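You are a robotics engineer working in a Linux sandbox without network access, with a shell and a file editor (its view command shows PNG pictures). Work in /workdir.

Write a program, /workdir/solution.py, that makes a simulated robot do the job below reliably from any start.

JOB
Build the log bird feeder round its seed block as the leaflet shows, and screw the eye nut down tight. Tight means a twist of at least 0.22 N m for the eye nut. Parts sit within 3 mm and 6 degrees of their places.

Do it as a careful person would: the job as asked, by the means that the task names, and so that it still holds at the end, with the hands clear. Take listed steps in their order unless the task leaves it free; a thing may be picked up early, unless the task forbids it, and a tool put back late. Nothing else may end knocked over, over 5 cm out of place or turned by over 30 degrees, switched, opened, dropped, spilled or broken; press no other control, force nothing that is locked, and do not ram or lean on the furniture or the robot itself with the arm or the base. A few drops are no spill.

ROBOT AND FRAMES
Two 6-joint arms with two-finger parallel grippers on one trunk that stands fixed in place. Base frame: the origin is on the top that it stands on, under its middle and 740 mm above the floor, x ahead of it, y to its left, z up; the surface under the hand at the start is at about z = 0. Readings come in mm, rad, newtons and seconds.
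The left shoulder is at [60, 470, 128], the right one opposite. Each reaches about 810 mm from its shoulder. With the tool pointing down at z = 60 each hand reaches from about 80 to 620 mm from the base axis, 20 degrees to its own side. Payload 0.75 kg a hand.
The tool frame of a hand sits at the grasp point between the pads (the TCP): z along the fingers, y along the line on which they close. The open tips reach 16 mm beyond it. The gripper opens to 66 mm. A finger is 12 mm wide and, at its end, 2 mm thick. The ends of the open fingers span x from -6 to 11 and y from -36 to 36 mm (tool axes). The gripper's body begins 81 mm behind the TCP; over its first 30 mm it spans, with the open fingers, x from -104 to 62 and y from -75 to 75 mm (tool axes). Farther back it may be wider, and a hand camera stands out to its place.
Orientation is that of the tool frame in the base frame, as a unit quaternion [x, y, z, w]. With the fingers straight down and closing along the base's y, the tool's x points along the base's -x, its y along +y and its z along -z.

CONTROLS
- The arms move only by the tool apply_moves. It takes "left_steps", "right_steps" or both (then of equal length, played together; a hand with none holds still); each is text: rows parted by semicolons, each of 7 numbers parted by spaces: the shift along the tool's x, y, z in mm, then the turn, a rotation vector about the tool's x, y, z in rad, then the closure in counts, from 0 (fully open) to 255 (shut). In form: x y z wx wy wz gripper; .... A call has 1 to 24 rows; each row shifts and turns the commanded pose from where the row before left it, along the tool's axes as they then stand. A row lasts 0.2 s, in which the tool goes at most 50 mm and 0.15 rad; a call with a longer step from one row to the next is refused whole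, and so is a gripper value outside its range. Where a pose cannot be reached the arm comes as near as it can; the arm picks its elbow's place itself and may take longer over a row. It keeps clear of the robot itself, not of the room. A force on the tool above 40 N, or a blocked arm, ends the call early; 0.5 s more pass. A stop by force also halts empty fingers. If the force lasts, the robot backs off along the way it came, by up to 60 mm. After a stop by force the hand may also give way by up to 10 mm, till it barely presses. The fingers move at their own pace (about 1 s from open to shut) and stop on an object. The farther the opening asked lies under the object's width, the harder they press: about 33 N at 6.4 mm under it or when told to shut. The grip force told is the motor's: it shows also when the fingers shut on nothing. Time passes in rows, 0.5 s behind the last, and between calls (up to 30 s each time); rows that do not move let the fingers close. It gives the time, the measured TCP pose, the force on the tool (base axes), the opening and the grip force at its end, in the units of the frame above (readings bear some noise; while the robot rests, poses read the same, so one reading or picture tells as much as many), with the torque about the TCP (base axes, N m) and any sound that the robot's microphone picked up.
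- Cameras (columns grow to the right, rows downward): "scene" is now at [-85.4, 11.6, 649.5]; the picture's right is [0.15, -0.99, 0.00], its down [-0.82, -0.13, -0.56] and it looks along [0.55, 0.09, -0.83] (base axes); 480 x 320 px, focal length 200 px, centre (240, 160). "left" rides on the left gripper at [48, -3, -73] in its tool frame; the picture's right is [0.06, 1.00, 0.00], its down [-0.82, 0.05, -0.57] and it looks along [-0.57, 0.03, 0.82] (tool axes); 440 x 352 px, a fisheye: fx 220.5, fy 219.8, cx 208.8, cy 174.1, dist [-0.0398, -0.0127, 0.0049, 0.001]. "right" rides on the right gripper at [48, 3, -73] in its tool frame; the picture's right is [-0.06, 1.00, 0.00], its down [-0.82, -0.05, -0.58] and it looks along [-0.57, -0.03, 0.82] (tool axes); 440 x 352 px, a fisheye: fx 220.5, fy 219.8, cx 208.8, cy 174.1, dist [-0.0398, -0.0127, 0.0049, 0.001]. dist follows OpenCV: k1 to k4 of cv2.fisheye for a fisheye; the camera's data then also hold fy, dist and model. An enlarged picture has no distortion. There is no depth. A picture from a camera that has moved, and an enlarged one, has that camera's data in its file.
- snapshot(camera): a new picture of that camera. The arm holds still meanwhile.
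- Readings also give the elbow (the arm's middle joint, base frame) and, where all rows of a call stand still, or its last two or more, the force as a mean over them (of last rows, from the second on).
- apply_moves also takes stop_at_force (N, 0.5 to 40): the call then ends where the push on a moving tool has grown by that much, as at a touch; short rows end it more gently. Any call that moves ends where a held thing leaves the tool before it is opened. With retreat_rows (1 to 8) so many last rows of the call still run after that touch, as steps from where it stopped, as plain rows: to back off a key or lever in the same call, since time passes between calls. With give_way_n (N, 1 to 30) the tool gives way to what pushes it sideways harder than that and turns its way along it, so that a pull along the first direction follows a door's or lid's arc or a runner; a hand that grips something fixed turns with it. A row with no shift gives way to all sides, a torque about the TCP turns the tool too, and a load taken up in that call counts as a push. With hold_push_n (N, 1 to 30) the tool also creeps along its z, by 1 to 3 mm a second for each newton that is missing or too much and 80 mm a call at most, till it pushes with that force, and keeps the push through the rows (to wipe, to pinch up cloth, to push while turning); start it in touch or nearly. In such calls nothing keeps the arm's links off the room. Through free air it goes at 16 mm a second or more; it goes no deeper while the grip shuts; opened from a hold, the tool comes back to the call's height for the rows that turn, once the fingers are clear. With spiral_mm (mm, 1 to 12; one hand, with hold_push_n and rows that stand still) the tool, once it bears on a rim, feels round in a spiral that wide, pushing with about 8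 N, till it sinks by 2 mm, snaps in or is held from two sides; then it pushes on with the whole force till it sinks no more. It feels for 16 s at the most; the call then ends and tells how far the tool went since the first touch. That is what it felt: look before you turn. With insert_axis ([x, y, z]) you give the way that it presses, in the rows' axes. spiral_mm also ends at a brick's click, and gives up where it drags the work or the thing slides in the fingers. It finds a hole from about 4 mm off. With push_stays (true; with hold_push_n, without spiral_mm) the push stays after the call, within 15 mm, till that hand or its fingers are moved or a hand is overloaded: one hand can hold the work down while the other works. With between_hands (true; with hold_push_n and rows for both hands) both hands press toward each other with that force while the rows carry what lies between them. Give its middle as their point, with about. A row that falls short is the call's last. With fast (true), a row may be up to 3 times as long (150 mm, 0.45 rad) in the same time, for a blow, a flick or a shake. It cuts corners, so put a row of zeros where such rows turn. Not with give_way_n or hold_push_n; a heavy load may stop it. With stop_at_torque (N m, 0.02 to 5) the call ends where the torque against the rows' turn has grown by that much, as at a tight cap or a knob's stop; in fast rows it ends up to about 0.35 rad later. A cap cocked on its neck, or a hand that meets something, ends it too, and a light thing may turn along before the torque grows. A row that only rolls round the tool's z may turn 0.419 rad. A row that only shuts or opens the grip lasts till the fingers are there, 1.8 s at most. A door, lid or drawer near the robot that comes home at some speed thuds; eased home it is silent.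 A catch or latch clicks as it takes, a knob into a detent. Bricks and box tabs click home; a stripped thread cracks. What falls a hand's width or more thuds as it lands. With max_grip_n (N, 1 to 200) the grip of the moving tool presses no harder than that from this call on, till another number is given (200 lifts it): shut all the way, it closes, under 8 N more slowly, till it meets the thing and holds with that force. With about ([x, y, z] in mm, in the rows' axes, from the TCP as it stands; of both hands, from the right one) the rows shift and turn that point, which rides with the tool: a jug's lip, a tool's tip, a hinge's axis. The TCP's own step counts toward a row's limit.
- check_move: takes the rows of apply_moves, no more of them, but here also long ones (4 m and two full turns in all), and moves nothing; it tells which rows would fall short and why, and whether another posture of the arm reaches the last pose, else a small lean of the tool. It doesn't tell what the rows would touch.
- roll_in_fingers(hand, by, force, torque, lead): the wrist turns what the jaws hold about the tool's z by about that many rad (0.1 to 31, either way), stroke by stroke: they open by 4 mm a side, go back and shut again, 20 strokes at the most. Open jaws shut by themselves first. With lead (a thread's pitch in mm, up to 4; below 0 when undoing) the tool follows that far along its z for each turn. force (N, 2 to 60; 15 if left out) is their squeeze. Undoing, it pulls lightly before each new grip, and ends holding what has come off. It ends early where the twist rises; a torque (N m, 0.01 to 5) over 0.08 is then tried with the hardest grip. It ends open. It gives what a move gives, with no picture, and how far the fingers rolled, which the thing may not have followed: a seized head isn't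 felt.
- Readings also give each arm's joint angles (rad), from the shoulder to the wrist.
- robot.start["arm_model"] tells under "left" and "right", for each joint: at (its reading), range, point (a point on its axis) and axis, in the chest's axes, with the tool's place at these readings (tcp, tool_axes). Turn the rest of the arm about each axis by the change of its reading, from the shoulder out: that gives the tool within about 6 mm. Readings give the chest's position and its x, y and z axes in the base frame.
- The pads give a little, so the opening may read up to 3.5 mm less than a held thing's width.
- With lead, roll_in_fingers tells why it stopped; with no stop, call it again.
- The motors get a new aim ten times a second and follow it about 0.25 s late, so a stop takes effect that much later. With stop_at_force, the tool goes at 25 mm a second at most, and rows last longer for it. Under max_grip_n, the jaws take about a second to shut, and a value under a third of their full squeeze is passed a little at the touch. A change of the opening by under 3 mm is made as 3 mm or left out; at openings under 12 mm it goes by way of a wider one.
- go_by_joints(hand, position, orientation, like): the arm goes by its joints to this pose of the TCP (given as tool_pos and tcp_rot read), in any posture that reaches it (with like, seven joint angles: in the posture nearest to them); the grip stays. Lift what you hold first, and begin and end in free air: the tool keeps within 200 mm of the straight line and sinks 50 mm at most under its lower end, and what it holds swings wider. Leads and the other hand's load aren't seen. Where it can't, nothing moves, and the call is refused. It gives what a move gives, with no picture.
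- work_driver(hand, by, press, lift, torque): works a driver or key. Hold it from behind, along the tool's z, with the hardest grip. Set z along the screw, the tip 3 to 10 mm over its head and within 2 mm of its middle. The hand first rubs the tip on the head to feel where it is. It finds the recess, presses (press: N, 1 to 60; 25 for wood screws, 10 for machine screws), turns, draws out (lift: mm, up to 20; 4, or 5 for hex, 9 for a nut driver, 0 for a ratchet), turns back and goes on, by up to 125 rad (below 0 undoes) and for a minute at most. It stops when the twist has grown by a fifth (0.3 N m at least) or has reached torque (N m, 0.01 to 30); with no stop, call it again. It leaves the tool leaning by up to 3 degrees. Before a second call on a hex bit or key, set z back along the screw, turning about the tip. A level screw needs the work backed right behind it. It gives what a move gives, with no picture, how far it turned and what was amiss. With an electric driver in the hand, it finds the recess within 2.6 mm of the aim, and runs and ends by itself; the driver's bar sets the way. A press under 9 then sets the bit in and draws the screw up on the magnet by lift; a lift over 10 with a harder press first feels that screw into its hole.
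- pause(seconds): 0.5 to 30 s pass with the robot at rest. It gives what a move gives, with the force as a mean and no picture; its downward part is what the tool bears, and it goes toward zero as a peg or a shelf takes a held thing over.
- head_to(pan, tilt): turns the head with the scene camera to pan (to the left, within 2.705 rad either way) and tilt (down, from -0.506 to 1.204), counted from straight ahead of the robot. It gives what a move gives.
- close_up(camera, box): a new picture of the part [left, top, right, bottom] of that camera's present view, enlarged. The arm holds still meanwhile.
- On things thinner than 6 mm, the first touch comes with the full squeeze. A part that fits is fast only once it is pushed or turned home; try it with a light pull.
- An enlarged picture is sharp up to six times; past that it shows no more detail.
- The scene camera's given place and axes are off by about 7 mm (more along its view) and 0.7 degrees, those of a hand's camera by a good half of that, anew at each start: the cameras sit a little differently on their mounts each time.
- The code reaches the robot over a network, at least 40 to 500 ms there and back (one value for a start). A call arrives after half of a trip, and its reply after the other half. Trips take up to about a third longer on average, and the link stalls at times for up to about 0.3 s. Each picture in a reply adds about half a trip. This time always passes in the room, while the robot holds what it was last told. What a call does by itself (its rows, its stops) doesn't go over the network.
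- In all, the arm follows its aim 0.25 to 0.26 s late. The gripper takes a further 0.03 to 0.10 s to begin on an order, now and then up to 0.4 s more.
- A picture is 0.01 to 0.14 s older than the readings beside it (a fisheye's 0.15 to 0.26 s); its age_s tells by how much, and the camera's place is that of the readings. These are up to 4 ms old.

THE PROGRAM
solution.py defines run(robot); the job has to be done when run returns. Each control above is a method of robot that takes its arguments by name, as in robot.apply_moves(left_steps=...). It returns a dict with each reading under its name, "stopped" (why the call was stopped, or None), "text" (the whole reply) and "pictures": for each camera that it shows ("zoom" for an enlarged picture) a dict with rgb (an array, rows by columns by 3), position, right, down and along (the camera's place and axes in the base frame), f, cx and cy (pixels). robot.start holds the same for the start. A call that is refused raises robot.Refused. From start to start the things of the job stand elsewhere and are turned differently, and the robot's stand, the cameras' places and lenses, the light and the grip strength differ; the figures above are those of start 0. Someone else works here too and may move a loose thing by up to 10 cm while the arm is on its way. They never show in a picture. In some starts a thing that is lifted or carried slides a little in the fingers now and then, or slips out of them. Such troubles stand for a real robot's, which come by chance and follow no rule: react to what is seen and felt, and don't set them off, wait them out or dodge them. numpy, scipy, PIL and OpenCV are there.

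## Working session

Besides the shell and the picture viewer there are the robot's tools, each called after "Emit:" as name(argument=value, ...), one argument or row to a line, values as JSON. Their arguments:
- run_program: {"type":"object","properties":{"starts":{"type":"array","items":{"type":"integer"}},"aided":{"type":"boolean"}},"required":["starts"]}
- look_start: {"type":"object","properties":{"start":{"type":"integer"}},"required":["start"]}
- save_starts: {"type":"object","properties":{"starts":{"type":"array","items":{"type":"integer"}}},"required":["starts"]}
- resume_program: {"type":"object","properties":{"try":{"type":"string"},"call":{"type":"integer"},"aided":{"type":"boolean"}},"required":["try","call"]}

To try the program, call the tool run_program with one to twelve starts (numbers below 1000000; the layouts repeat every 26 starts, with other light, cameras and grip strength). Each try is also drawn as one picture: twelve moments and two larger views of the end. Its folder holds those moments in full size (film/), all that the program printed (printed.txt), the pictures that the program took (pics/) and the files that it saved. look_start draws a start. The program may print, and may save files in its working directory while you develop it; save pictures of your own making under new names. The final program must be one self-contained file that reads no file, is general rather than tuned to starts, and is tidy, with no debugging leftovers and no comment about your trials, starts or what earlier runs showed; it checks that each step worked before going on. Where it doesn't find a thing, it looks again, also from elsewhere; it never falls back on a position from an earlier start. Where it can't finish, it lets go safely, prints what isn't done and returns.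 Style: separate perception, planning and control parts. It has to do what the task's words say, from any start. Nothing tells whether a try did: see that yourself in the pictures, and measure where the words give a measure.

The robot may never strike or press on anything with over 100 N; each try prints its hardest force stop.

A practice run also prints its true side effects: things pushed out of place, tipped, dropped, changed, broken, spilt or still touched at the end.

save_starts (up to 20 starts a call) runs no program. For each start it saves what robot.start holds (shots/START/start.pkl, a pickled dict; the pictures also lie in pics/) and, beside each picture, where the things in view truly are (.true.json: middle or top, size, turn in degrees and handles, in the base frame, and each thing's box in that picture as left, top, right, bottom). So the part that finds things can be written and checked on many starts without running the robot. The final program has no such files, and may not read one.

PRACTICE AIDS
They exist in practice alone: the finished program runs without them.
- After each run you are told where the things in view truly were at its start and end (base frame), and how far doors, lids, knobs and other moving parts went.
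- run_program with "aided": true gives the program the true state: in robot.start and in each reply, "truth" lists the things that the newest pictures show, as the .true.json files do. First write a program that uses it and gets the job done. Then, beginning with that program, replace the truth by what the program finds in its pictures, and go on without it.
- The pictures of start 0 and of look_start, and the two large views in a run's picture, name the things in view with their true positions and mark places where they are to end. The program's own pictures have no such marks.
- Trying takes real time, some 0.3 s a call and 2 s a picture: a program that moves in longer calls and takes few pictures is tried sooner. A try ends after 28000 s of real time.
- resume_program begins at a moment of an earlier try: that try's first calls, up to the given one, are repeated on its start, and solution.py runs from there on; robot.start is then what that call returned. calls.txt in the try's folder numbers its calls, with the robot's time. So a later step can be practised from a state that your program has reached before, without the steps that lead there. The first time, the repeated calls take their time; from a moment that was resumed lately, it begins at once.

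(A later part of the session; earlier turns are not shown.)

```bash
cd /workdir && ls && wc -l src/*.py && ls runs | tail -20 && cat lg.sh
```

```text
build.py
dev.py
dimfit.py
exp
found.pkl
groups.pkl
groups2.pkl
groups3.pkl
kin.py
layouts.py
lg.sh
m.png
m0.png
m1.png
m2.png
mock.py
mockall.sh
mont.py
nutset.pkl
nutset.py
off.py
pics
recs.pkl
rep.py
runs
shots
solution.py
src
src_041
src_042
src_044
src_ctx5
src_ctx7
start0
summ.py
t1.py
t10.py
t11.py
t12.py
t13.py
t14.py
t15.py
t16.py
t17.py
t18.py
t19.py
t2.py
t20.py
t21.py
t22.py
t23.py
t24.py
t25.py
t26.py
t27.py
t28.py
t29.py
t3.py
t30.py
t31.py
t32.py
t33.py
t34.py
t35.py
t36.py
t37.py
t38.py
t39.py
t4.py
t40.py
t44.py
t5.py
t6.py
t7.py
t8.py
t9.py
   271 src/a_geometry.py
   159 src/b_shapes.py
   133 src/b_tkinds.py
   385 src/c_vision.py
   316 src/d_search.py
    68 src/f_kinematics.py
   457 src/g_planning.py
   307 src/h_control.py
   243 src/i_looks.py
   327 src/j_hands.py
   215 src/k_job.py
  2881 total
042_start91
042_start95
043_start101
043_start104
043_start107
043_start108
043_start110
043_start114
043_start116
043_start86
043_start87
043_start91
044_start101
044_start104
044_start107
044_start108
044_start110
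044_start86
044_start87
044_start91
#!/bin/bash
# lg.sh RUN [from-regex] : compact log
sed -n "/${2:-.}/,\$p" runs/$1/log.txt | sed -E 's/ +/ /g; s/\[ /[/g; s/ \]/]/g; s/-0\. /0 /g; s/-0\.\]/0]/g; s/\. / /g; s/\.\]/]/g; s/ slide 0\.0[0-5]//g; s/share //'
```

```bash
cd /workdir && cat src/j_hands.py
```

```text
# ======================================================================================
# Control: handling the parts
# ======================================================================================

HARDEST = 200.0
TIGHT = 0.3


class Hands:
    """What the hands do with the parts, each step guided and checked by looks or by feel."""

    def __init__(self, rig, world, eyes):
        self.rig, self.world, self.eyes = rig, world, eyes
        self.gauges = {arm: TwistGauge() for arm in rig.arms}
        self.random = np.random.default_rng(0)

    def obstacles(self):
        """The surroundings, and the parts that no hand holds."""
        held = [arm.held for arm in self.rig.arms]
        return [body for body in (self.world.room, *self.world.parts) if body not in held]

    def space(self, arm):
        other = self.rig.other(arm)
        return Space(self.obstacles() + other.bodies + [other.held] * bool(other.held))

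    @staticmethod
    def rest_pose(arm):
        return tool_at((300, np.sign(arm.link.shoulder[1]) * 480, 290))

    def park(self, arm):
        if apart(arm.hand.pose, self.rest_pose(arm))[0] > 40:
            arm.travel(self.rest_pose(arm), self.space(arm))

    def back_off(self, arm):
        arm.glide(arm.hand.pose @ shift(z=-BACK_OFF))

    def withdraw(self, arm):
        """Draw a hand straight out from among things: upward if it holds a part, else backward."""
        if arm.held and arm.held.kind is NUT and apart(arm.held.pose, self.world.floor.pose @ shift(z=ROD_TOP))[0] < 6:
            self.leave_if_caught(arm)
        space = self.space(arm)
        if not arm.held and arm.closure == SHUT:
            arm.spread(arm.opening + 12)
        for _ in range(10 if arm.held else 2):
            goal = shift(z=25) @ arm.hand.pose if arm.held else arm.hand.pose @ shift(z=-20)
            posture, cost = strain(arm.link, goal)
            now, then = clearance(arm.link, np.array([arm.joints, posture]), arm.opening, space, arm.load())
            if now > (6 if arm.held else 15) or then < min(now - 3, 0) or not np.isfinite(cost):
                return
            arm.glide(goal, pace=8.0, free=False)

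    def view(self, place, distance, part=None):
        """Bring an empty hand's camera so near to a place, where perhaps a part lies; return the arm."""
        blockers = [body for body in self.obstacles() if body is not part]
        plan = plan_view(self.rig.arms, place, distance, Space(self.obstacles()), blockers, self.random)
        if plan is None:
            return None
        arm, goal = plan
        self.park(self.rig.other(arm))
        arm.travel(goal, self.space(arm))
        arm.spread(FULL_OPENING)
        return arm

    def approach(self, arm, station, **sights):
        """Go to a station near things; where the hand's place there is in doubt, look from farther back first."""
        for back in (130.0, 70.0):
            doubt = arm.drift.doubt(arm.drift.posture(station))
            if np.sqrt(np.trace(doubt[:3, :3])) > back / 14:
                stops = [station @ shift(z=-back), shift(z=back / 2) @ station @ shift(z=-back / 2), shift(z=back) @ station]
                costs = stance_costs(arm.link, np.array([stops]), arm.opening, self.space(arm))
                if np.isfinite(costs.min()):
                    arm.travel(stops[np.argmin(costs)], self.space(arm))
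                    self.eyes.look(arm, **sights)
        arm.travel(station, self.space(arm))

    def close_on(self, grip, helper=None, sink=0.0, force=None):
        """Bring the fingers round a part, guided by the hand's camera, and close them."""
        arm, part, tool = grip.arm, grip.part, grip.tool
        part.sure = False
        arm.spread(grip.width + (10 if helper else 12))
        self.approach(arm, part.pose @ tool @ shift(z=-BACK_OFF), helper=helper)
        for _ in range(3):
            close = (part.middle, 45.0) if part.kind in (COLLAR, NUT) else None
            if self.eyes.look(arm, part, close=close, helper=helper) < part.kind.bar:
                raise Trouble(f'the {part.kind.name} is not where it was')
            station = part.pose @ tool @ shift(z=-BACK_OFF)
            distance, angle = apart(station, arm.hand.pose)
            if distance < 7 and angle < 5:
                break
            arm.travel(station, self.space(arm))
        arm.glide(part.pose @ tool @ shift(z=-14), within=2.0)
        arm.glide(part.pose @ tool, within=1.3)
        if sink:
            arm.glide(shift(z=-sink) @ part.pose @ tool, pace=4.0, free=False)
        arm.squeeze(force or part.kind.squeeze)
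        if abs(arm.opening + 1.5 - grip.width) > 4:
            raise Trouble(f'the fingers have not closed on the {part.kind.name}')
        part.attach(arm.hand)
        arm.held, arm.width, part.sure = part, grip.width, True

    def take(self, grip):
        arm = grip.arm
        self.park(self.rig.other(arm))
        self.close_on(grip, sink=3.0 * (grip.part.kind is COLLAR and grip.part.pose[2, 2] > 0))
        arm.glide(shift(z=25) @ arm.hand.pose)
        self.withdraw(arm)

    def leave(self, arm, parent, local, room):
        """Let go of the held part, which then has this pose, opening by so much; and back off."""
        part = arm.held
        part.parent, part.local = parent, local
        arm.let_go(room)
        self.back_off(arm)
        return part

    def put_down(self, arm, place):
        """Lay the held part on a level top, in this pose."""
        place_in_air = shift(z=arm.held.kind.drop) @ place
        self.approach(arm, shift(z=25) @ place_in_air @ inverse(arm.held.local))
        with contextlib.suppress(Trouble):
            self.eyes.look(arm)
        arm.glide(shift(z=-3) @ place_in_air @ inverse(arm.held.local), pace=5.0, free=False)
        arm.held.sure = False
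        self.leave(arm, None, place, 10)

    def pinch(self, grip):
        """Lift the collar by its cone, which slides out of a firm grip; a light one holds it, if not every time."""
        arm, collar = grip.arm, grip.part
        for _ in range(8):
            self.close_on(grip, sink=4.0, force=4.0)
            stood = collar.pose
            with contextlib.suppress(Slip):
                arm.glide(shift(z=13) @ arm.hand.pose, pace=3.0, free=False)
                if arm.opening > 24:
                    return
                arm.glide(stood @ inverse(collar.local), pace=3.0, free=False)
            collar.parent, collar.local, arm.held = None, stood, None
        raise Trouble('the collar slides out of the fingers')

    def perch(self, collar):
        """Set the collar on a rail that is narrower than it, so that the fingers can reach past its rim."""
        plan = plan_perch(self.rig.arms, collar, rail_spots(self.world), Space(self.obstacles()))
        if plan is None:
            raise Trouble('there is no way to take the collar to a rail')
        grip, goal = plan
        arm = grip.arm
        self.park(self.rig.other(arm))
        self.pinch(grip)
        arm.travel(shift(z=10) @ goal, self.space(arm), pace=12.0)
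        rail = min(self.world.of(PARTS_TRAY, RACK), key=lambda part: apart(part.pose, goal)[0])
        goal = inverse(rail.pose) @ goal
        self.eyes.look(arm, rail)
        arm.glide(rail.pose @ goal, pace=4.0, within=1.5)
        arm.glide(shift(z=-4) @ rail.pose @ goal, pace=3.0, free=False)
        self.leave(arm, None, pose((*collar.position[:2], RAIL_TOP)), 12)

    def hand_over(self, giver, place, grip):
        """Hold the part at this place in the air, and have the other hand take it."""
        self.park(grip.arm)
        giver.travel(place @ inverse(giver.held.local), self.space(giver))
        self.eyes.look(giver)
        self.close_on(grip._replace(part=giver.held), giver)
        giver.let_go(10)
        self.back_off(giver)
        self.park(giver)

    def lose(self, arm):
        """Note that the held part has slipped: perhaps onto its seat, else to somewhere else."""
        part, arm.held, floor = arm.held, None, self.world.floor
        kind, seats = self.world.open_steps()[0]
        below = [seat for seat in seats if np.linalg.norm((part.pose - floor.pose @ seat)[:2, 3]) < 10]
        if below and kind is part.kind:
            part.parent, part.local, part.sure = floor, below[0], False
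        else:
            self.world.forget(part)

    def hover(self, arm, seat, height):
        return shift(z=height) @ self.world.floor.pose @ seat @ inverse(arm.held.local)

    def misfit(self, arm, seat, marks):
        """How far the marks of the held part are from their places."""
        return carry(arm.held.pose, marks) - carry(self.world.floor.pose @ seat, marks)

    def align(self, arm, seat, height, marks, within, **sights):
        """Look and correct, till the marks of the held part are within so many mm of straight above their places."""
        for _ in range(5):
            self.eyes.look(arm, **sights)
            error = self.misfit(arm, seat, marks)
            if np.linalg.norm(error[:, :2], axis=1).max() < within and np.abs(error[:, 2] - height).max() < 2.0:
                return
            arm.settle(self.hover(arm, seat, height), 0.7 * within, carry(arm.held.local, marks))

    def release(self, arm, seat, helper=None):
        """Leave the held part on its seat, and see whether it sits right."""
        arm.held.sure = False
        self.eyes.judge(helper or arm, self.leave(arm, self.world.floor, seat, 7))

    def lay(self, arm, seat):
        """Lay the held log or gable into the notches, and press it home before letting go."""
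        marks = [(-NOTCH_AT, 0, 0), (NOTCH_AT, 0, 0)]
        self.approach(arm, self.hover(arm, seat, 25))
        self.eyes.look(arm)
        for _ in range(3):
            arm.glide(self.hover(arm, seat, 8))
            self.align(arm, seat, 8, marks, 1.2)
            arm.glide(self.hover(arm, seat, 0), pace=3.0, free=False)
            arm.bear_down(10.0)
            arm.bear_down(0.0)
            if self.misfit(arm, seat, marks)[:, 2].mean() < 1.2:
                break
        self.release(arm, seat)

    def watch(self, arm, seat):
        """Bring the other hand's camera to where it sees the held part come down on its seat; return that arm or None."""
        helper, is_nut = self.rig.other(arm), arm.held.kind is NUT
        seated = [self.hover(arm, seat @ turn(Z, -angle), 0) for angle in np.linspace(0, FIRST_TURN, 3 if is_nut else 1)]
        stations = (arm.hand.pose, *seated, seated[-1] @ shift(z=-BACK_OFF))
        busy = [body for station in stations for body in arm.bodies_at(station, arm.opening)]
        height, distance = (ROD_TOP + 3, 170.0) if is_nut else (130.0, 260.0)
        space, place = Space([*self.obstacles(), *busy, arm.held]), carry(self.world.floor.pose, height * Z)
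        plan = plan_view([helper], place, distance, space, busy, self.random, 62.0, is_nut * unit(place - arm.camera.position))
        if plan:
            helper.travel(plan[1], self.space(helper))
            helper.spread(FULL_OPENING)
        return plan and helper

    def sight_rod(self, arm, above, rod, helper):
        """From beside a station above it, look past the held part at the tip of the rod."""
        aside = np.maximum(arm.camera.pose[:3, 1], (-1, -1, 0))
        stations = np.array([shift(*(aside * distance)) @ above for distance in (25, 15, 0)])
        arm.glide(stations[np.argmax(np.isfinite(stance_costs(arm.link, stations[None], arm.opening, self.space(arm))))])
        for _ in range(2):
            self.eyes.look(arm, self.world.floor, close=(rod - 5 * Z, 35.0), helper=helper)

    def entries(self, arm, seat, depth):
        """Set the held part's hole on the tip of the rod and lower it by about so much, again and again.

        Each time, this yields the sights that guide it: for the roof and the nut, the other hand
        watches. After two misses the aim is varied in a widening spiral.
        """
        kind, floor = arm.held.kind, self.world.floor
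        top, mouth, rod = entry_height(kind, seat), [kind.mouth * Z], carry(floor.pose, ROD_TOP * Z)
        self.approach(arm, self.hover(arm, seat, top + 15))
        helper = self.watch(arm, seat) if kind in (ROOF, NUT) else None
        self.eyes.look(arm, helper=helper, head=(rod - 90 * Z, 150.0))
        close = {ROOF: (rod - 80 * Z, 125.0), COLLAR: (rod, 40.0), NUT: (rod + 8 * Z, 40.0)}.get(kind)
        sights = dict(helper=helper, head=(rod - 20 * Z, 110.0), close=close)
        reach = rod - arm.link.shoulder
        lead = -3 * reach * (1, 1, 0) * reach[2] / (reach[:2] @ reach[:2])
        for attempt in range(8):
            if attempt and not np.isfinite(strain(arm.link, self.hover(arm, seat, top))[1]):
                break
            if kind in (COLLAR, NUT) and attempt % 3 == 0:
                self.sight_rod(arm, self.hover(arm, seat, top + 15), rod, helper)
            scatter = rotation(2.4 * attempt * Z)[0] * (attempt > 1) * (0.6 + 0.2 * attempt)
            aim = shift(*((lead + scatter) @ floor.pose[:3, :3])) @ seat
            arm.glide(self.hover(arm, aim, top + 3))
            self.align(arm, aim, top + 3, mouth, 0.5, **sights)
            arm.dip(self.misfit(arm, seat, mouth)[0, 2] - top + depth + 3)
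            yield sights
        raise Trouble(f'the {kind.name} does not go over the rod')

    def thread(self, arm, seat):
        """Lower the held part down the rod onto its seat."""
        kind, top = arm.held.kind, entry_height(arm.held.kind, seat)
        for sights in self.entries(arm, seat, 6.0):
            self.eyes.look(arm, **sights)
            error = self.misfit(arm, seat, [kind.mouth * Z])[0]
            if error[2] < top - 3 and np.linalg.norm(error[:2]) < 5:
                break
            arm.dip(error[2] - top - 5)
        for height in np.linspace(top, 12, int(top / 50) + 1)[1:]:
            arm.glide(self.hover(arm, seat, height), pace=10.0, free=False)
            self.eyes.look(arm)
        arm.glide(self.hover(arm, seat, kind.drop), pace=4.0, free=False)
        self.release(arm, seat, sights['helper'])

    def start_nut(self, arm, seat):
        """Set the nut on the rod and give it its first turn, till the thread has caught."""
        angles = np.arange(0, 2 * FIRST_TURN + 1, 3)
        for _ in self.entries(arm, seat, 2.0):
            arc = np.array([self.hover(arm, seat @ turn(Z, -angle), -5) for angle in angles])
            costs = stance_costs(arm.link, np.array([arc, arc @ shift(z=-BACK_OFF)]), arm.width + 15, self.space(arm))
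            arm.trace(arc[np.logical_and.accumulate((angles <= FIRST_TURN) | np.isfinite(costs))], free=False)
            if self.leave_if_caught(arm):
                return

    def leave_if_caught(self, arm):
        """Pull lightly at the held nut, and leave it on the rod if it does not come up; tell whether it is left."""
        height = arm.held.position[2]
        arm.dip(-8.0)
        if arm.held.position[2] < height + 3.5:
            arm.dip(0.0)
            self.leave_nut(arm, ROD_TOP - 2)
        return not arm.held

    def leave_nut(self, arm, height):
        floor = self.world.floor
        angle = heading((inverse(floor.pose) @ arm.held.pose)[:3, 0])
        self.leave(arm, floor, shift(z=height) @ turn(Z, angle), 15)

    def stroke(self, nut):
        """Turn the nut on by one hand's stroke, bearing down so that the feeder stays; tell whether it is tight."""
        plan = plan_stroke(self.rig.arms, nut, Space([body for body in self.obstacles() if body is not nut]))
        if plan is None:
            raise Trouble('no hand reaches the eye nut')
        grip, span = plan
        arm, gauge = grip.arm, self.gauges[grip.arm]
        self.park(self.rig.other(arm))
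        self.close_on(grip, force=HARDEST)
        start, axis, height = arm.hand.pose, pose(nut.position), (inverse(self.world.floor.pose) @ nut.pose)[2, 3]
        angle, twists = 0.0, [0.0, 0.0]
        try:
            while angle < span and min(twists[-2:]) < TIGHT:
                loaded = twists[-1] > TIGHT / 2
                step = (span - angle) / np.ceil((span - angle) / (12 if loaded else 26))
                arm.bear_down(30.0 if loaded else 20.0)
                arc = [axis @ turn(Z, -angle - part) @ inverse(axis) @ start for part in np.linspace(0, step, 8)[1:]]
                arm.trace(arc, pace=30.0, free=False)
                angle = round(angle + step, 3)
                twists.append(gauge.twist(arm.hand.pose, arm.torque))
            arm.bear_down(0.0)
        finally:
            self.leave_nut(arm, height - angle / 360)
        return min(twists[-2:]) >= TIGHT
```

```bash
cd /workdir && cat src/k_job.py src/h_control.py
```

```text
# ======================================================================================
# The job
# ======================================================================================

class Job:
    """Works through the leaflet's steps by what is known of the world, and recovers from troubles."""

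    TRIES, STROKES = 12, 70

    def __init__(self, robot):
        self.rig, self.world = Rig(robot), World()
        self.eyes = Eyes(self.rig, self.world)
        self.hands = Hands(self.rig, self.world, self.eyes)
        self.tries, self.relaid = collections.Counter(), collections.Counter()
        self.upset, self.tight_strokes = False, 0

    def stage(self):
        """How many seats are still empty."""
        return sum(len(seats) for _, seats in self.world.open_steps())

    def holder(self):
        return next((arm for arm in self.rig.arms if arm.held), None)

    def done(self):
        """The nut is tight down on the collar; if it stands higher, it has to feel tight twice."""
        if self.stage() or not self.tight_strokes:
            return False
        return self.tight_strokes > 1 or self.world.of(NUT)[0].local[2, 3] < NUT_DOWN + 3

    def work(self):
        while not self.done() and self.tries[self.stage()] < (self.TRIES if self.stage() else self.STROKES):
            self.tries[self.stage()] += 1
            self.attempt(self.advance)

    def attempt(self, action, *arguments):
        """Do something; a trouble is told and noted, for the next round to deal with."""
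        try:
            action(*arguments)
        except (Trouble, ValueError) as trouble:
            print(f'Trouble: {trouble}')
            self.upset = True
            if isinstance(trouble, Slip) and trouble.arm.held:
                self.hands.lose(trouble.arm)

    def advance(self):
        """Put the next part in its place, or give the nut a stroke."""
        world = self.world
        if world.floor is None:
            self.begin()
        if self.upset:
            self.recover()
        if world.stale:
            self.survey()
        while not self.holder() and not all(part.sure for part in world.feeder()):
            self.check(next(part for part in world.feeder() if not part.sure))
        if not self.stage():
            self.tight_strokes = self.tight_strokes + 1 if self.hands.stroke(world.of(NUT)[0]) else 0
            return
        kind, seats = world.open_steps()[0]
        if self.holder() and (self.holder().held.kind is not kind or self.tries[self.stage()] % 3 == 0):
            self.set_aside(self.holder())
        seat = max(seats, key=lambda seat: self.planner(kind, seat).hardness) if len(seats) > 1 else seats[0]
        self.deliver(self.holder() or self.fetch(kind, seat), seat)

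    def begin(self):
        """Raise both hands out of the head camera's view, set up the cameras and find the parts."""
        for arm in self.rig.arms:
            if not arm.aim_known:
                arm.follow((arm.joints - 0.22 * np.eye(6)[1])[None], free=False)
                arm.renew_aim(self.hands.rest_pose(arm))
            self.eyes.calibrate_hand(arm)
        self.eyes.first_survey()
        for arm in self.rig.arms:
            side = np.sign(arm.link.shoulder[1])
            arm.travel(tool_at((400, side * 300, 230), -10, -side * 30), self.hands.space(arm))
            self.eyes.look(arm)

    def recover(self):
        """Get the hands clear. What they may have disturbed has to be looked at again."""
        world = self.world
        if not self.holder() and any(np.linalg.norm((arm.hand.position - world.floor.position)[:2]) < 150 for arm in self.rig.arms):
            world.doubt_top()
        self.upset, world.stale = False, True
        for arm in sorted(self.rig.arms, key=lambda arm: bool(arm.held)):
            self.hands.withdraw(arm)

    def survey(self):
        for arm in sorted(self.rig.arms, key=lambda arm: bool(arm.held)):
            self.hands.park(arm)
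        self.eyes.survey()

    def check(self, part):
        """Look at a part of the feeder from a few sides. If it lies askew it is laid again; if it has gone it is sought."""
        findings = []
        while len(findings) < 3 and not part.sure:
            arm = self.hands.view(part.middle, near(part.kind), part)
            findings.append(self.eyes.judge(arm, part) if arm else (0.4, part.local))
        share, found = max(findings, key=lambda finding: finding[0])
        if share < min(part.kind.bar + 0.08, 0.4) and not part.sure:
            self.world.forget(part)
            self.world.doubt_top()
        elif not part.sure and part.kind is not NUT and self.relaid[self.stage()] < 2:
            self.relaid[self.stage()] += 1
            part.parent, part.local = None, self.world.floor.pose @ found
        part.sure = True

    def locate(self, kind):
        """Look about till a loose part of this kind is known, and all such have been seen well."""
        world, places = self.world, None
        for _ in range(30):
            doubtful = [part for part in world.loose(kind) if not part.sure]
            if doubtful:
                self.explore(kind, doubtful[0].middle, near(kind), doubtful[0])
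            elif world.loose(kind):
                return
            elif places is None:
                self.survey()
                places = search_places(world, kind)
            elif places:
                self.explore(kind, places.pop(0), 210.0)
        raise Trouble(f'no {kind.name} is to be found')

    def explore(self, kind, place, distance, part=None):
        arm = self.hands.view(place, distance, part)
        if arm:
            self.eyes.explore(arm, kind, place)
        elif part:
            self.world.forget(part)

    def planner(self, kind, seat):
        retry = max(self.tries[self.stage()] - 1, 0)
        return Planner(self.rig.arms, self.hands.obstacles(), kind, self.world.floor.pose @ seat, retry)

    def fetch(self, kind, seat):
        """Take up a part for this seat, first one that lies on the feeder; return the arm."""
        world = self.world
        self.locate(kind)
        parts = [part for part in world.loose(kind) if np.linalg.norm((part.middle - world.floor.position)[:2]) < 80]
        parts = parts or world.loose(kind)
        if kind is COLLAR and parts[0].pose[2, 2] > 0.9 and parts[0].position[2] < RAIL_TOP - 3:
            self.hands.perch(parts[0])
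        planner = self.planner(kind, seat)
        grip = planner.taking(parts) or planner.lifting(parts)
        if grip is None:
            parts[0].sure = False
            if self.tries[self.stage()] > 1:
                self.make_room(parts[0])
            raise Trouble(f'no hand can take the {kind.name}')
        self.hands.take(grip)
        return grip.arm

    def make_room(self, part):
        """Move the nearest of the loose parts round this one to somewhere else."""
        def gap(other):
            return other.shape.distance(carry(inverse(other.pose) @ part.pose, part.kind.dots)).min()

        for other in sorted((other for other in self.world.loose() if other is not part and gap(other) < 80), key=gap):
            grip = self.planner(other.kind, inverse(self.world.floor.pose) @ other.pose).lifting([other])
            if grip:
                self.hands.take(grip)
                self.set_aside(grip.arm, avoid=[elbow_room(part)])
                return

    def deliver(self, arm, seat):
        """Seat the held part, handing it over first where that helps; if it cannot be seated as it is held, lay it down."""
        kind = arm.held.kind
        planner = self.planner(kind, seat)
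        cost, place = planner.held_seating(arm)
        if cost > planner.HAND_OVER + planner.hardness:
            meeting = planner.meeting(arm, inverse(arm.held.local)[None], np.array([arm.width]), np.zeros(1))
            if meeting and meeting[2].cost < cost:
                self.hands.hand_over(arm, *meeting[1:])
                arm = meeting[2].arm
                cost, place = planner.held_seating(arm)
        if not np.isfinite(cost):
            self.set_aside(arm, planner)
            return
        self.hands.park(self.rig.other(arm))
        put = self.hands.start_nut if kind is NUT else self.hands.lay if kind.mouth is None else self.hands.thread
        put(arm, seat @ inverse(planner.seat) @ place)

    def set_aside(self, arm, planner=None, avoid=()):
        """Lay the held part down; given a planner, if possible so that there is a way from there to its seat."""
        kind = arm.held.kind
        for rests in (kind.lyings, hanging_poses(arm)):
            places = resting_places(arm, rests, self.world.table, [*self.hands.obstacles(), *avoid], self.hands.random)
            if len(places):
                break
        else:
            raise Trouble(f'there is no place to lay the {kind.name} down')
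        self.hands.park(self.rig.other(arm))
        useful = (place for place in places if planner and planner.taking([Part(kind, place)]))
        self.hands.put_down(arm, next(useful, places[0]))

    def finish(self):
        """Lay down what is still held, take the hands clear and tell how things stand."""
        for arm in self.rig.arms if self.world.floor else ():
            self.attempt(self.hands.withdraw, arm)
            for _ in range(3):
                if arm.held:
                    self.attempt(self.set_aside, arm)
            self.attempt(self.hands.park, arm)
        lacking = [f'{len(seats)} x {kind.name}' for kind, seats in self.world.open_steps()]
        if lacking:
            print('Not done. Still to be put in place: ' + ', '.join(lacking) + '; then the eye nut has to be tightened.')
        else:
            print('The feeder is built and the eye nut is tight.' if self.done() else 'Not done: the eye nut is not tight.')


def run(robot):
    job = Job(robot)
    try:
        job.work()
    finally:
        job.finish()
# ======================================================================================
# Control: the arms
# ======================================================================================

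SHUT = 255


class Trouble(Exception):
    """A step has not worked out."""


class Refusal(Trouble):
    """The robot has refused a call, and has not moved."""


class Slip(Trouble):
    """The held part has left the fingers of an arm."""

    def __init__(self, arm):
        super().__init__(f'a part has slipped from the {arm.side} hand')
        self.arm = arm


class Drift:
    """Where the hand truly is for given joint readings, as learnt from looks.

    The state is an offset for each joint, a shift and a turn of the arm's foot, and a twist
    of the hand that holds only near the posture of the last look.
    """

    NEAR = np.diag([1.5] * 3 + [0.006] * 3) ** 2

    def __init__(self, plain):
        self.plain, self.link = plain, copy.copy(plain)
        self.state, self.last = np.zeros(18), np.zeros(6)
        self.covariance = np.diag([0.03] * 6 + [7.0] * 3 + [0.012] * 3 + [0.0] * 6) ** 2
        self.covariance[12:, 12:] = self.NEAR

    def _kept(self, joints):
        return np.exp(-np.linalg.norm((joints - self.last) * (2, 2, 2, 1, 1, 0.5)) ** 2)

    def hand(self, joints):
        return nudge(self.link.tool(joints), self._kept(joints) * self.state[12:])

    def posture(self, hand):
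        near = self._kept(self.link.postures(hand)[0]) * self.state[12:]
        return self.link.postures(nudge(hand, -near))[0]

    def _foresee(self, joints):
        """The hand's twist for each of the state's numbers, and the state's covariance, in this posture."""
        foot = np.eye(6)
        foot[:3, 3:] = np.cross(np.eye(3), self.link.tool(joints)[:3, 3] - self.link.shoulder).T
        keep = np.concatenate([np.ones(12), np.full(6, min(self._kept(joints), 0.95))])
        covariance = self.covariance * np.outer(keep, keep)
        covariance[12:, 12:] += (1 - keep[-1] ** 2) * self.NEAR
        return np.hstack([self.link.jacobian(joints), foot, np.eye(6)]), covariance

    def doubt(self, joints):
        """The covariance of the hand's pose."""
        basis, covariance = self._foresee(joints)
        return basis @ covariance @ basis.T

    def learn(self, joints, hand, doubt):
        """Take in a look that has put the hand at this pose, and has left this doubt."""
        basis, covariance = self._foresee(joints)
        before = basis @ covariance @ basis.T
        gain = covariance @ basis.T @ np.linalg.inv(before)
        error = offset(hand, self.hand(joints))
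        self.state[12:] *= self._kept(joints)
        self.state += gain @ error
        self.covariance, self.last = covariance - gain @ (before - doubt) @ gain.T, joints
        self.link.zero = self.state[:6].copy()
        self.link.shoulder, self.link.lean = self.plain.shoulder + self.state[6:9], rotation(self.state[9:12])
        self.state[12:] = offset(hand, self.link.tool(joints))


class Play:
    """How far each joint's command must lead it: by its sag, and by its friction in the way that it goes."""

    SCATTER = np.array([1.6, 2.2, 2.8, 3.3, 3.0, 3.3]) / 1000
    LEAST_MOVE = np.array([0.9, 0.9, 1.0, 2.4, 1.8, 3.5]) / 1000

    def __init__(self):
        self.state = np.array([[0, -12, -2, 0, -3, 0], [2.5, 14, 6, 2.5, 2.5, 3]]).T / 1000
        self.covariance = np.array([np.diag([0.012, 0.4 * friction]) ** 2 for friction in self.state[:, 1]])
        self.way = np.zeros(6)

    @property
    def sag(self):
        return self.state[:, 0]

    def loosen(self, change):
        """Allow for a change of the load that the joints bear."""
        self.covariance[:, 0, 0] += (change * np.array([0.15, 1, 1, 0.8, 0.6, 0.4])) ** 2

    def commands(self, start, postures):
        """Commands for these postures. A joint that need not move is left in the middle of its play."""
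        self.way, commands = np.zeros(6), []
        for posture in postures:
            moves = np.abs(posture - start) > self.LEAST_MOVE
            self.way, start = np.where(moves, np.sign(posture - start), self.way), np.where(moves, posture, start)
            commands.append(start + self.sag + self.way * self.state[:, 1])
        return np.array(commands)

    def learn(self, start, goal, end):
        """Take in where the joints have come to rest after a move through free air."""
        self.loosen(0.0007 + 0.012 * min(np.abs(goal - start).max(), 1.0))
        error = goal - end + 0.002 * self.way * (np.abs(end - start) < 0.0005)
        for k in np.flatnonzero((self.way != 0) | (np.abs(error) > 0.005)):
            basis = np.array([1, self.way[k] or -np.sign(error[k])])
            spread = self.covariance[k] @ basis
            gain = spread / (basis @ spread + self.SCATTER[k] ** 2)
            self.state[k] += gain * (error[k] + (self.way[k] - basis[1]) * self.state[k, 1])
            self.covariance[k] += np.diag([0, 0.0002 ** 2]) - np.outer(gain, spread)


class TwistGauge:
    """Tells the twist on a turned nut from the joints' friction, which shows in the same reading.

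    The friction is what was read on earlier strokes, with the hand at about the same heading.
    """

    def __init__(self):
        self.headings, self.readings = [], []

    def twist(self, hand, torque):
        now = heading(hand[:3, 2])
        near = [reading for at, reading in zip(self.headings, self.readings) if abs(wrapped(at - now)) < 15]
        self.headings.append(now)
        self.readings.append(torque[2])
        return torque[2] - (np.median(near) if len(near) > 2 else 0.4)


class Arm:
    """One arm: the bodies that stand for it, and its moves. Poses are true ones, not readings."""

    def __init__(self, rig, side):
        self.rig, self.side = rig, side
        start = rig.robot.start
        self.plain = Linkage(start['arm_model'][side], start['chest position'])
        self.drift = Drift(self.plain)
        self.link = self.drift.link
        self.hand = Body(np.eye(4))
        self.held, self.width, self.closure = None, 0.0, 0
        self.play = Play()
        self.read(start)
        self.aim, self.aim_known, self.weight = self.plain.tool(self.joints), False, 0.0
        reading = pose(start[side + '_tool_pos'], Rotation.from_quat(start[side + '_tcp_rot']).as_matrix())
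        self.camera = Camera(inverse(reading) @ given_pose(start['pictures'][side]), self.hand)

    def read(self, reply):
        self.joints = np.array(reply[self.side + '_joint angles'])[Linkage.REAL]
        self.opening, self.torque = reply[self.side + '_opening'], reply.get(self.side + '_torque')
        self.hand.pose = self.drift.hand(self.joints)
        self.bodies = gripper_bodies(self.hand, self.opening) + limb_bodies(self.link, self.joints)
        self.tips, self.roots, self.palm = self.bodies[:2], self.bodies[2:4], self.bodies[4]

    def load(self):
        """The dots of what the hand holds, in its own frame; or None."""
        return self.held and carry(self.held.local, self.held.kind.dots)

    def bodies_at(self, hand, opening):
        return gripper_bodies(Body(hand), opening) + limb_bodies(self.link, self.drift.posture(hand))

    def _rows(self, aims):
        """Rows that take the commanded pose through these poses, split where a step is too long."""
        rows = []
        for aim in aims:
            distance, angle = apart(aim, self.aim)
            count = int(max(distance / 48, angle / 8.3)) + 1
            start, twist = self.aim, offset(aim, self.aim)
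            for k in range(1, count + 1):
                target = nudge(start, twist * k / count)
                step, self.aim = inverse(self.aim) @ target, target
                rows.append(' '.join(f'{value:.5f}' for value in [*step[:3, 3], *rotvec(step)]) + f' {self.closure}')
        return rows

    def send(self, aims, **options):
        """Play the rows for these commanded poses."""
        rows = self._rows(aims)
        for first in range(0, len(rows), 24):
            self._heed(self.rig.call('apply_moves', **{self.side + '_steps': ';'.join(rows[first:first + 24])}, **options))

    def lose_aim(self):
        self.aim, self.aim_known, self.weight = self.plain.tool(self.joints + self.play.sag), False, 0.0

    def renew_aim(self, aim=None):
        """In free air, make the commanded pose known again: where the hand is, or at a new aim."""
        aim = self.plain.tool(self.joints + self.play.sag) if aim is None else aim
        like = np.zeros(7)
        like[Linkage.REAL] = self.plain.postures(aim)[0]
        reply = self.rig.call('go_by_joints', hand=self.side, position=aim[:3, 3].tolist(),
                              orientation=Rotation.from_matrix(aim[:3, :3]).as_quat().tolist(), like=like.tolist())
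        self.aim, self.aim_known = aim, True
        self._heed(reply)

    def _heed(self, reply):
        """Raise the trouble, if any, that the reply to a move tells of."""
        stopped = reply['stopped'] or ''
        if stopped:
            self.lose_aim()
        if self.held and ('left the tool' in stopped or self.opening < self.width - 5.5):
            raise Slip(self)
        if stopped:
            raise Trouble(f'the {self.side} arm was stopped: {stopped}')

    def _paced(self, postures, pace):
        """Postures for the rows of a move along these, at up to pace mm a row, gentle at both ends."""
        places = carry(self.plain.tool(postures), [(0, 0, 0), (0, 0, -200), (150, 0, 0)])
        steps = np.maximum(np.linalg.norm(np.diff(places, axis=0), axis=2).max(axis=1),
                           200 * np.abs(np.diff(postures, axis=0)).max(axis=1))
        along = np.concatenate([[0], np.cumsum(steps + 1e-6)])
        count = int(along[-1] / pace + min(along[-1] / 8, 2.5)) + 1
        speeds = np.minimum(np.minimum(np.arange(count), np.arange(count)[::-1]) + 1, 3)
        at = along[-1] * np.cumsum(speeds) / speeds.sum()
        return np.column_stack([np.interp(at, along, column) for column in postures.T])

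    def follow(self, postures, pace=30.0, free=True):
        """Move through these postures. In free air, learn from where the joints come to rest."""
        start, goal = self.joints, postures[-1]
        aims = shift(z=-self.weight) @ self.plain.tool(self.play.commands(start, self._paced(np.vstack([start, postures]), pace)))
        self.send([*aims, aims[-1]])
        if free and np.abs(goal - self.joints).max() > 0.07:
            self.lose_aim()
            raise Trouble(f'the {self.side} arm has fallen short')
        if free:
            self.play.learn(start, goal, self.joints)

    def trace(self, poses, pace=15.0, free=True):
        """Move the hand through these poses."""
        self.follow(np.array([self.drift.posture(p) for p in poses]), pace, free)

    def glide(self, goal, pace=15.0, within=None, free=True):
        """Move the hand straight to a pose, and then correct it till it is within so many mm."""
        self.trace(line(self.hand.pose, goal)[1:], pace, free)
        if within:
            self.settle(goal, within)

    def settle(self, goal, within, marks=((0, 0, 0), (0, 0, -40), (0, 40, 0))):
        """Correct the hand till some points of it are within so many mm across, and twice that in height."""
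        for attempt in range(10):
            error = (carry(goal, marks) - carry(self.hand.pose, marks)) * (1, 1, 0.5)
            if np.linalg.norm(error, axis=1).max() < within * (1 + attempt / 10):
                return
            self.trace([goal])

    def travel(self, goal, space, pace=None):
        """Take the hand to a pose by a free path."""
        if not self.aim_known:
            with contextlib.suppress(Refusal):
                self.renew_aim()
        corners = Path(self.link, self.joints, self.drift.posture(goal), self.opening, space, self.load()).find()
        if corners is None:
            raise Trouble(f'no free path for the {self.side} arm')
        self.follow(np.vstack([np.linspace(a, b, 20)[1:] for a, b in zip(corners, corners[1:])]), pace or (25.0 if self.held else 35.0))

    def dip(self, depth):
        """Lower the hand by the shoulder alone. The other joints are held by their friction, and so add no scatter."""
        step = np.eye(6)[1] * depth / -self.link.jacobian(self.joints)[2, 1]
        self.follow((self.joints + step)[None], pace=3.0, free=False)

    def bear_down(self, weight):
        """Aim so many mm below the hand's way from now on: each mm presses with about 0.4 N."""
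        change, self.weight = weight - self.weight, weight
        if change:
            self.send([shift(z=-change * share) @ self.aim for share in (0.5, 1.0)])

    def spread(self, opening):
        """Set the fingers so far apart."""
        self.closure = int(round(SHUT * (1 - np.clip(opening / FULL_OPENING, 0, 1))))
        self.send([self.aim] * 2)

    def let_go(self, room):
        """Open the fingers so much wider than the held part, and return that part."""
        part, self.held = self.held, None
        self.spread(self.width + room)
        return part

    def squeeze(self, force):
        self.closure = SHUT
        self.send([self.aim] * 3, max_grip_n=force)


class Rig:
    """The robot with its two arms, whose bodies follow every reply."""

    def __init__(self, robot):
        self.robot = robot
        self.arms = [Arm(self, 'left'), Arm(self, 'right')]

    def call(self, control, **arguments):
        try:
            reply = getattr(self.robot, control)(**arguments)
        except self.robot.Refused as refusal:
            raise Refusal(f'{control} was refused: {refusal}') from refusal
        for arm in self.arms:
            if arm.side + '_joint angles' in reply:
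                arm.read(reply)
        return reply

    def other(self, arm):
        return self.arms[arm is self.arms[0]]

    def bodies(self):
        return [body for arm in self.arms for body in arm.bodies]
```

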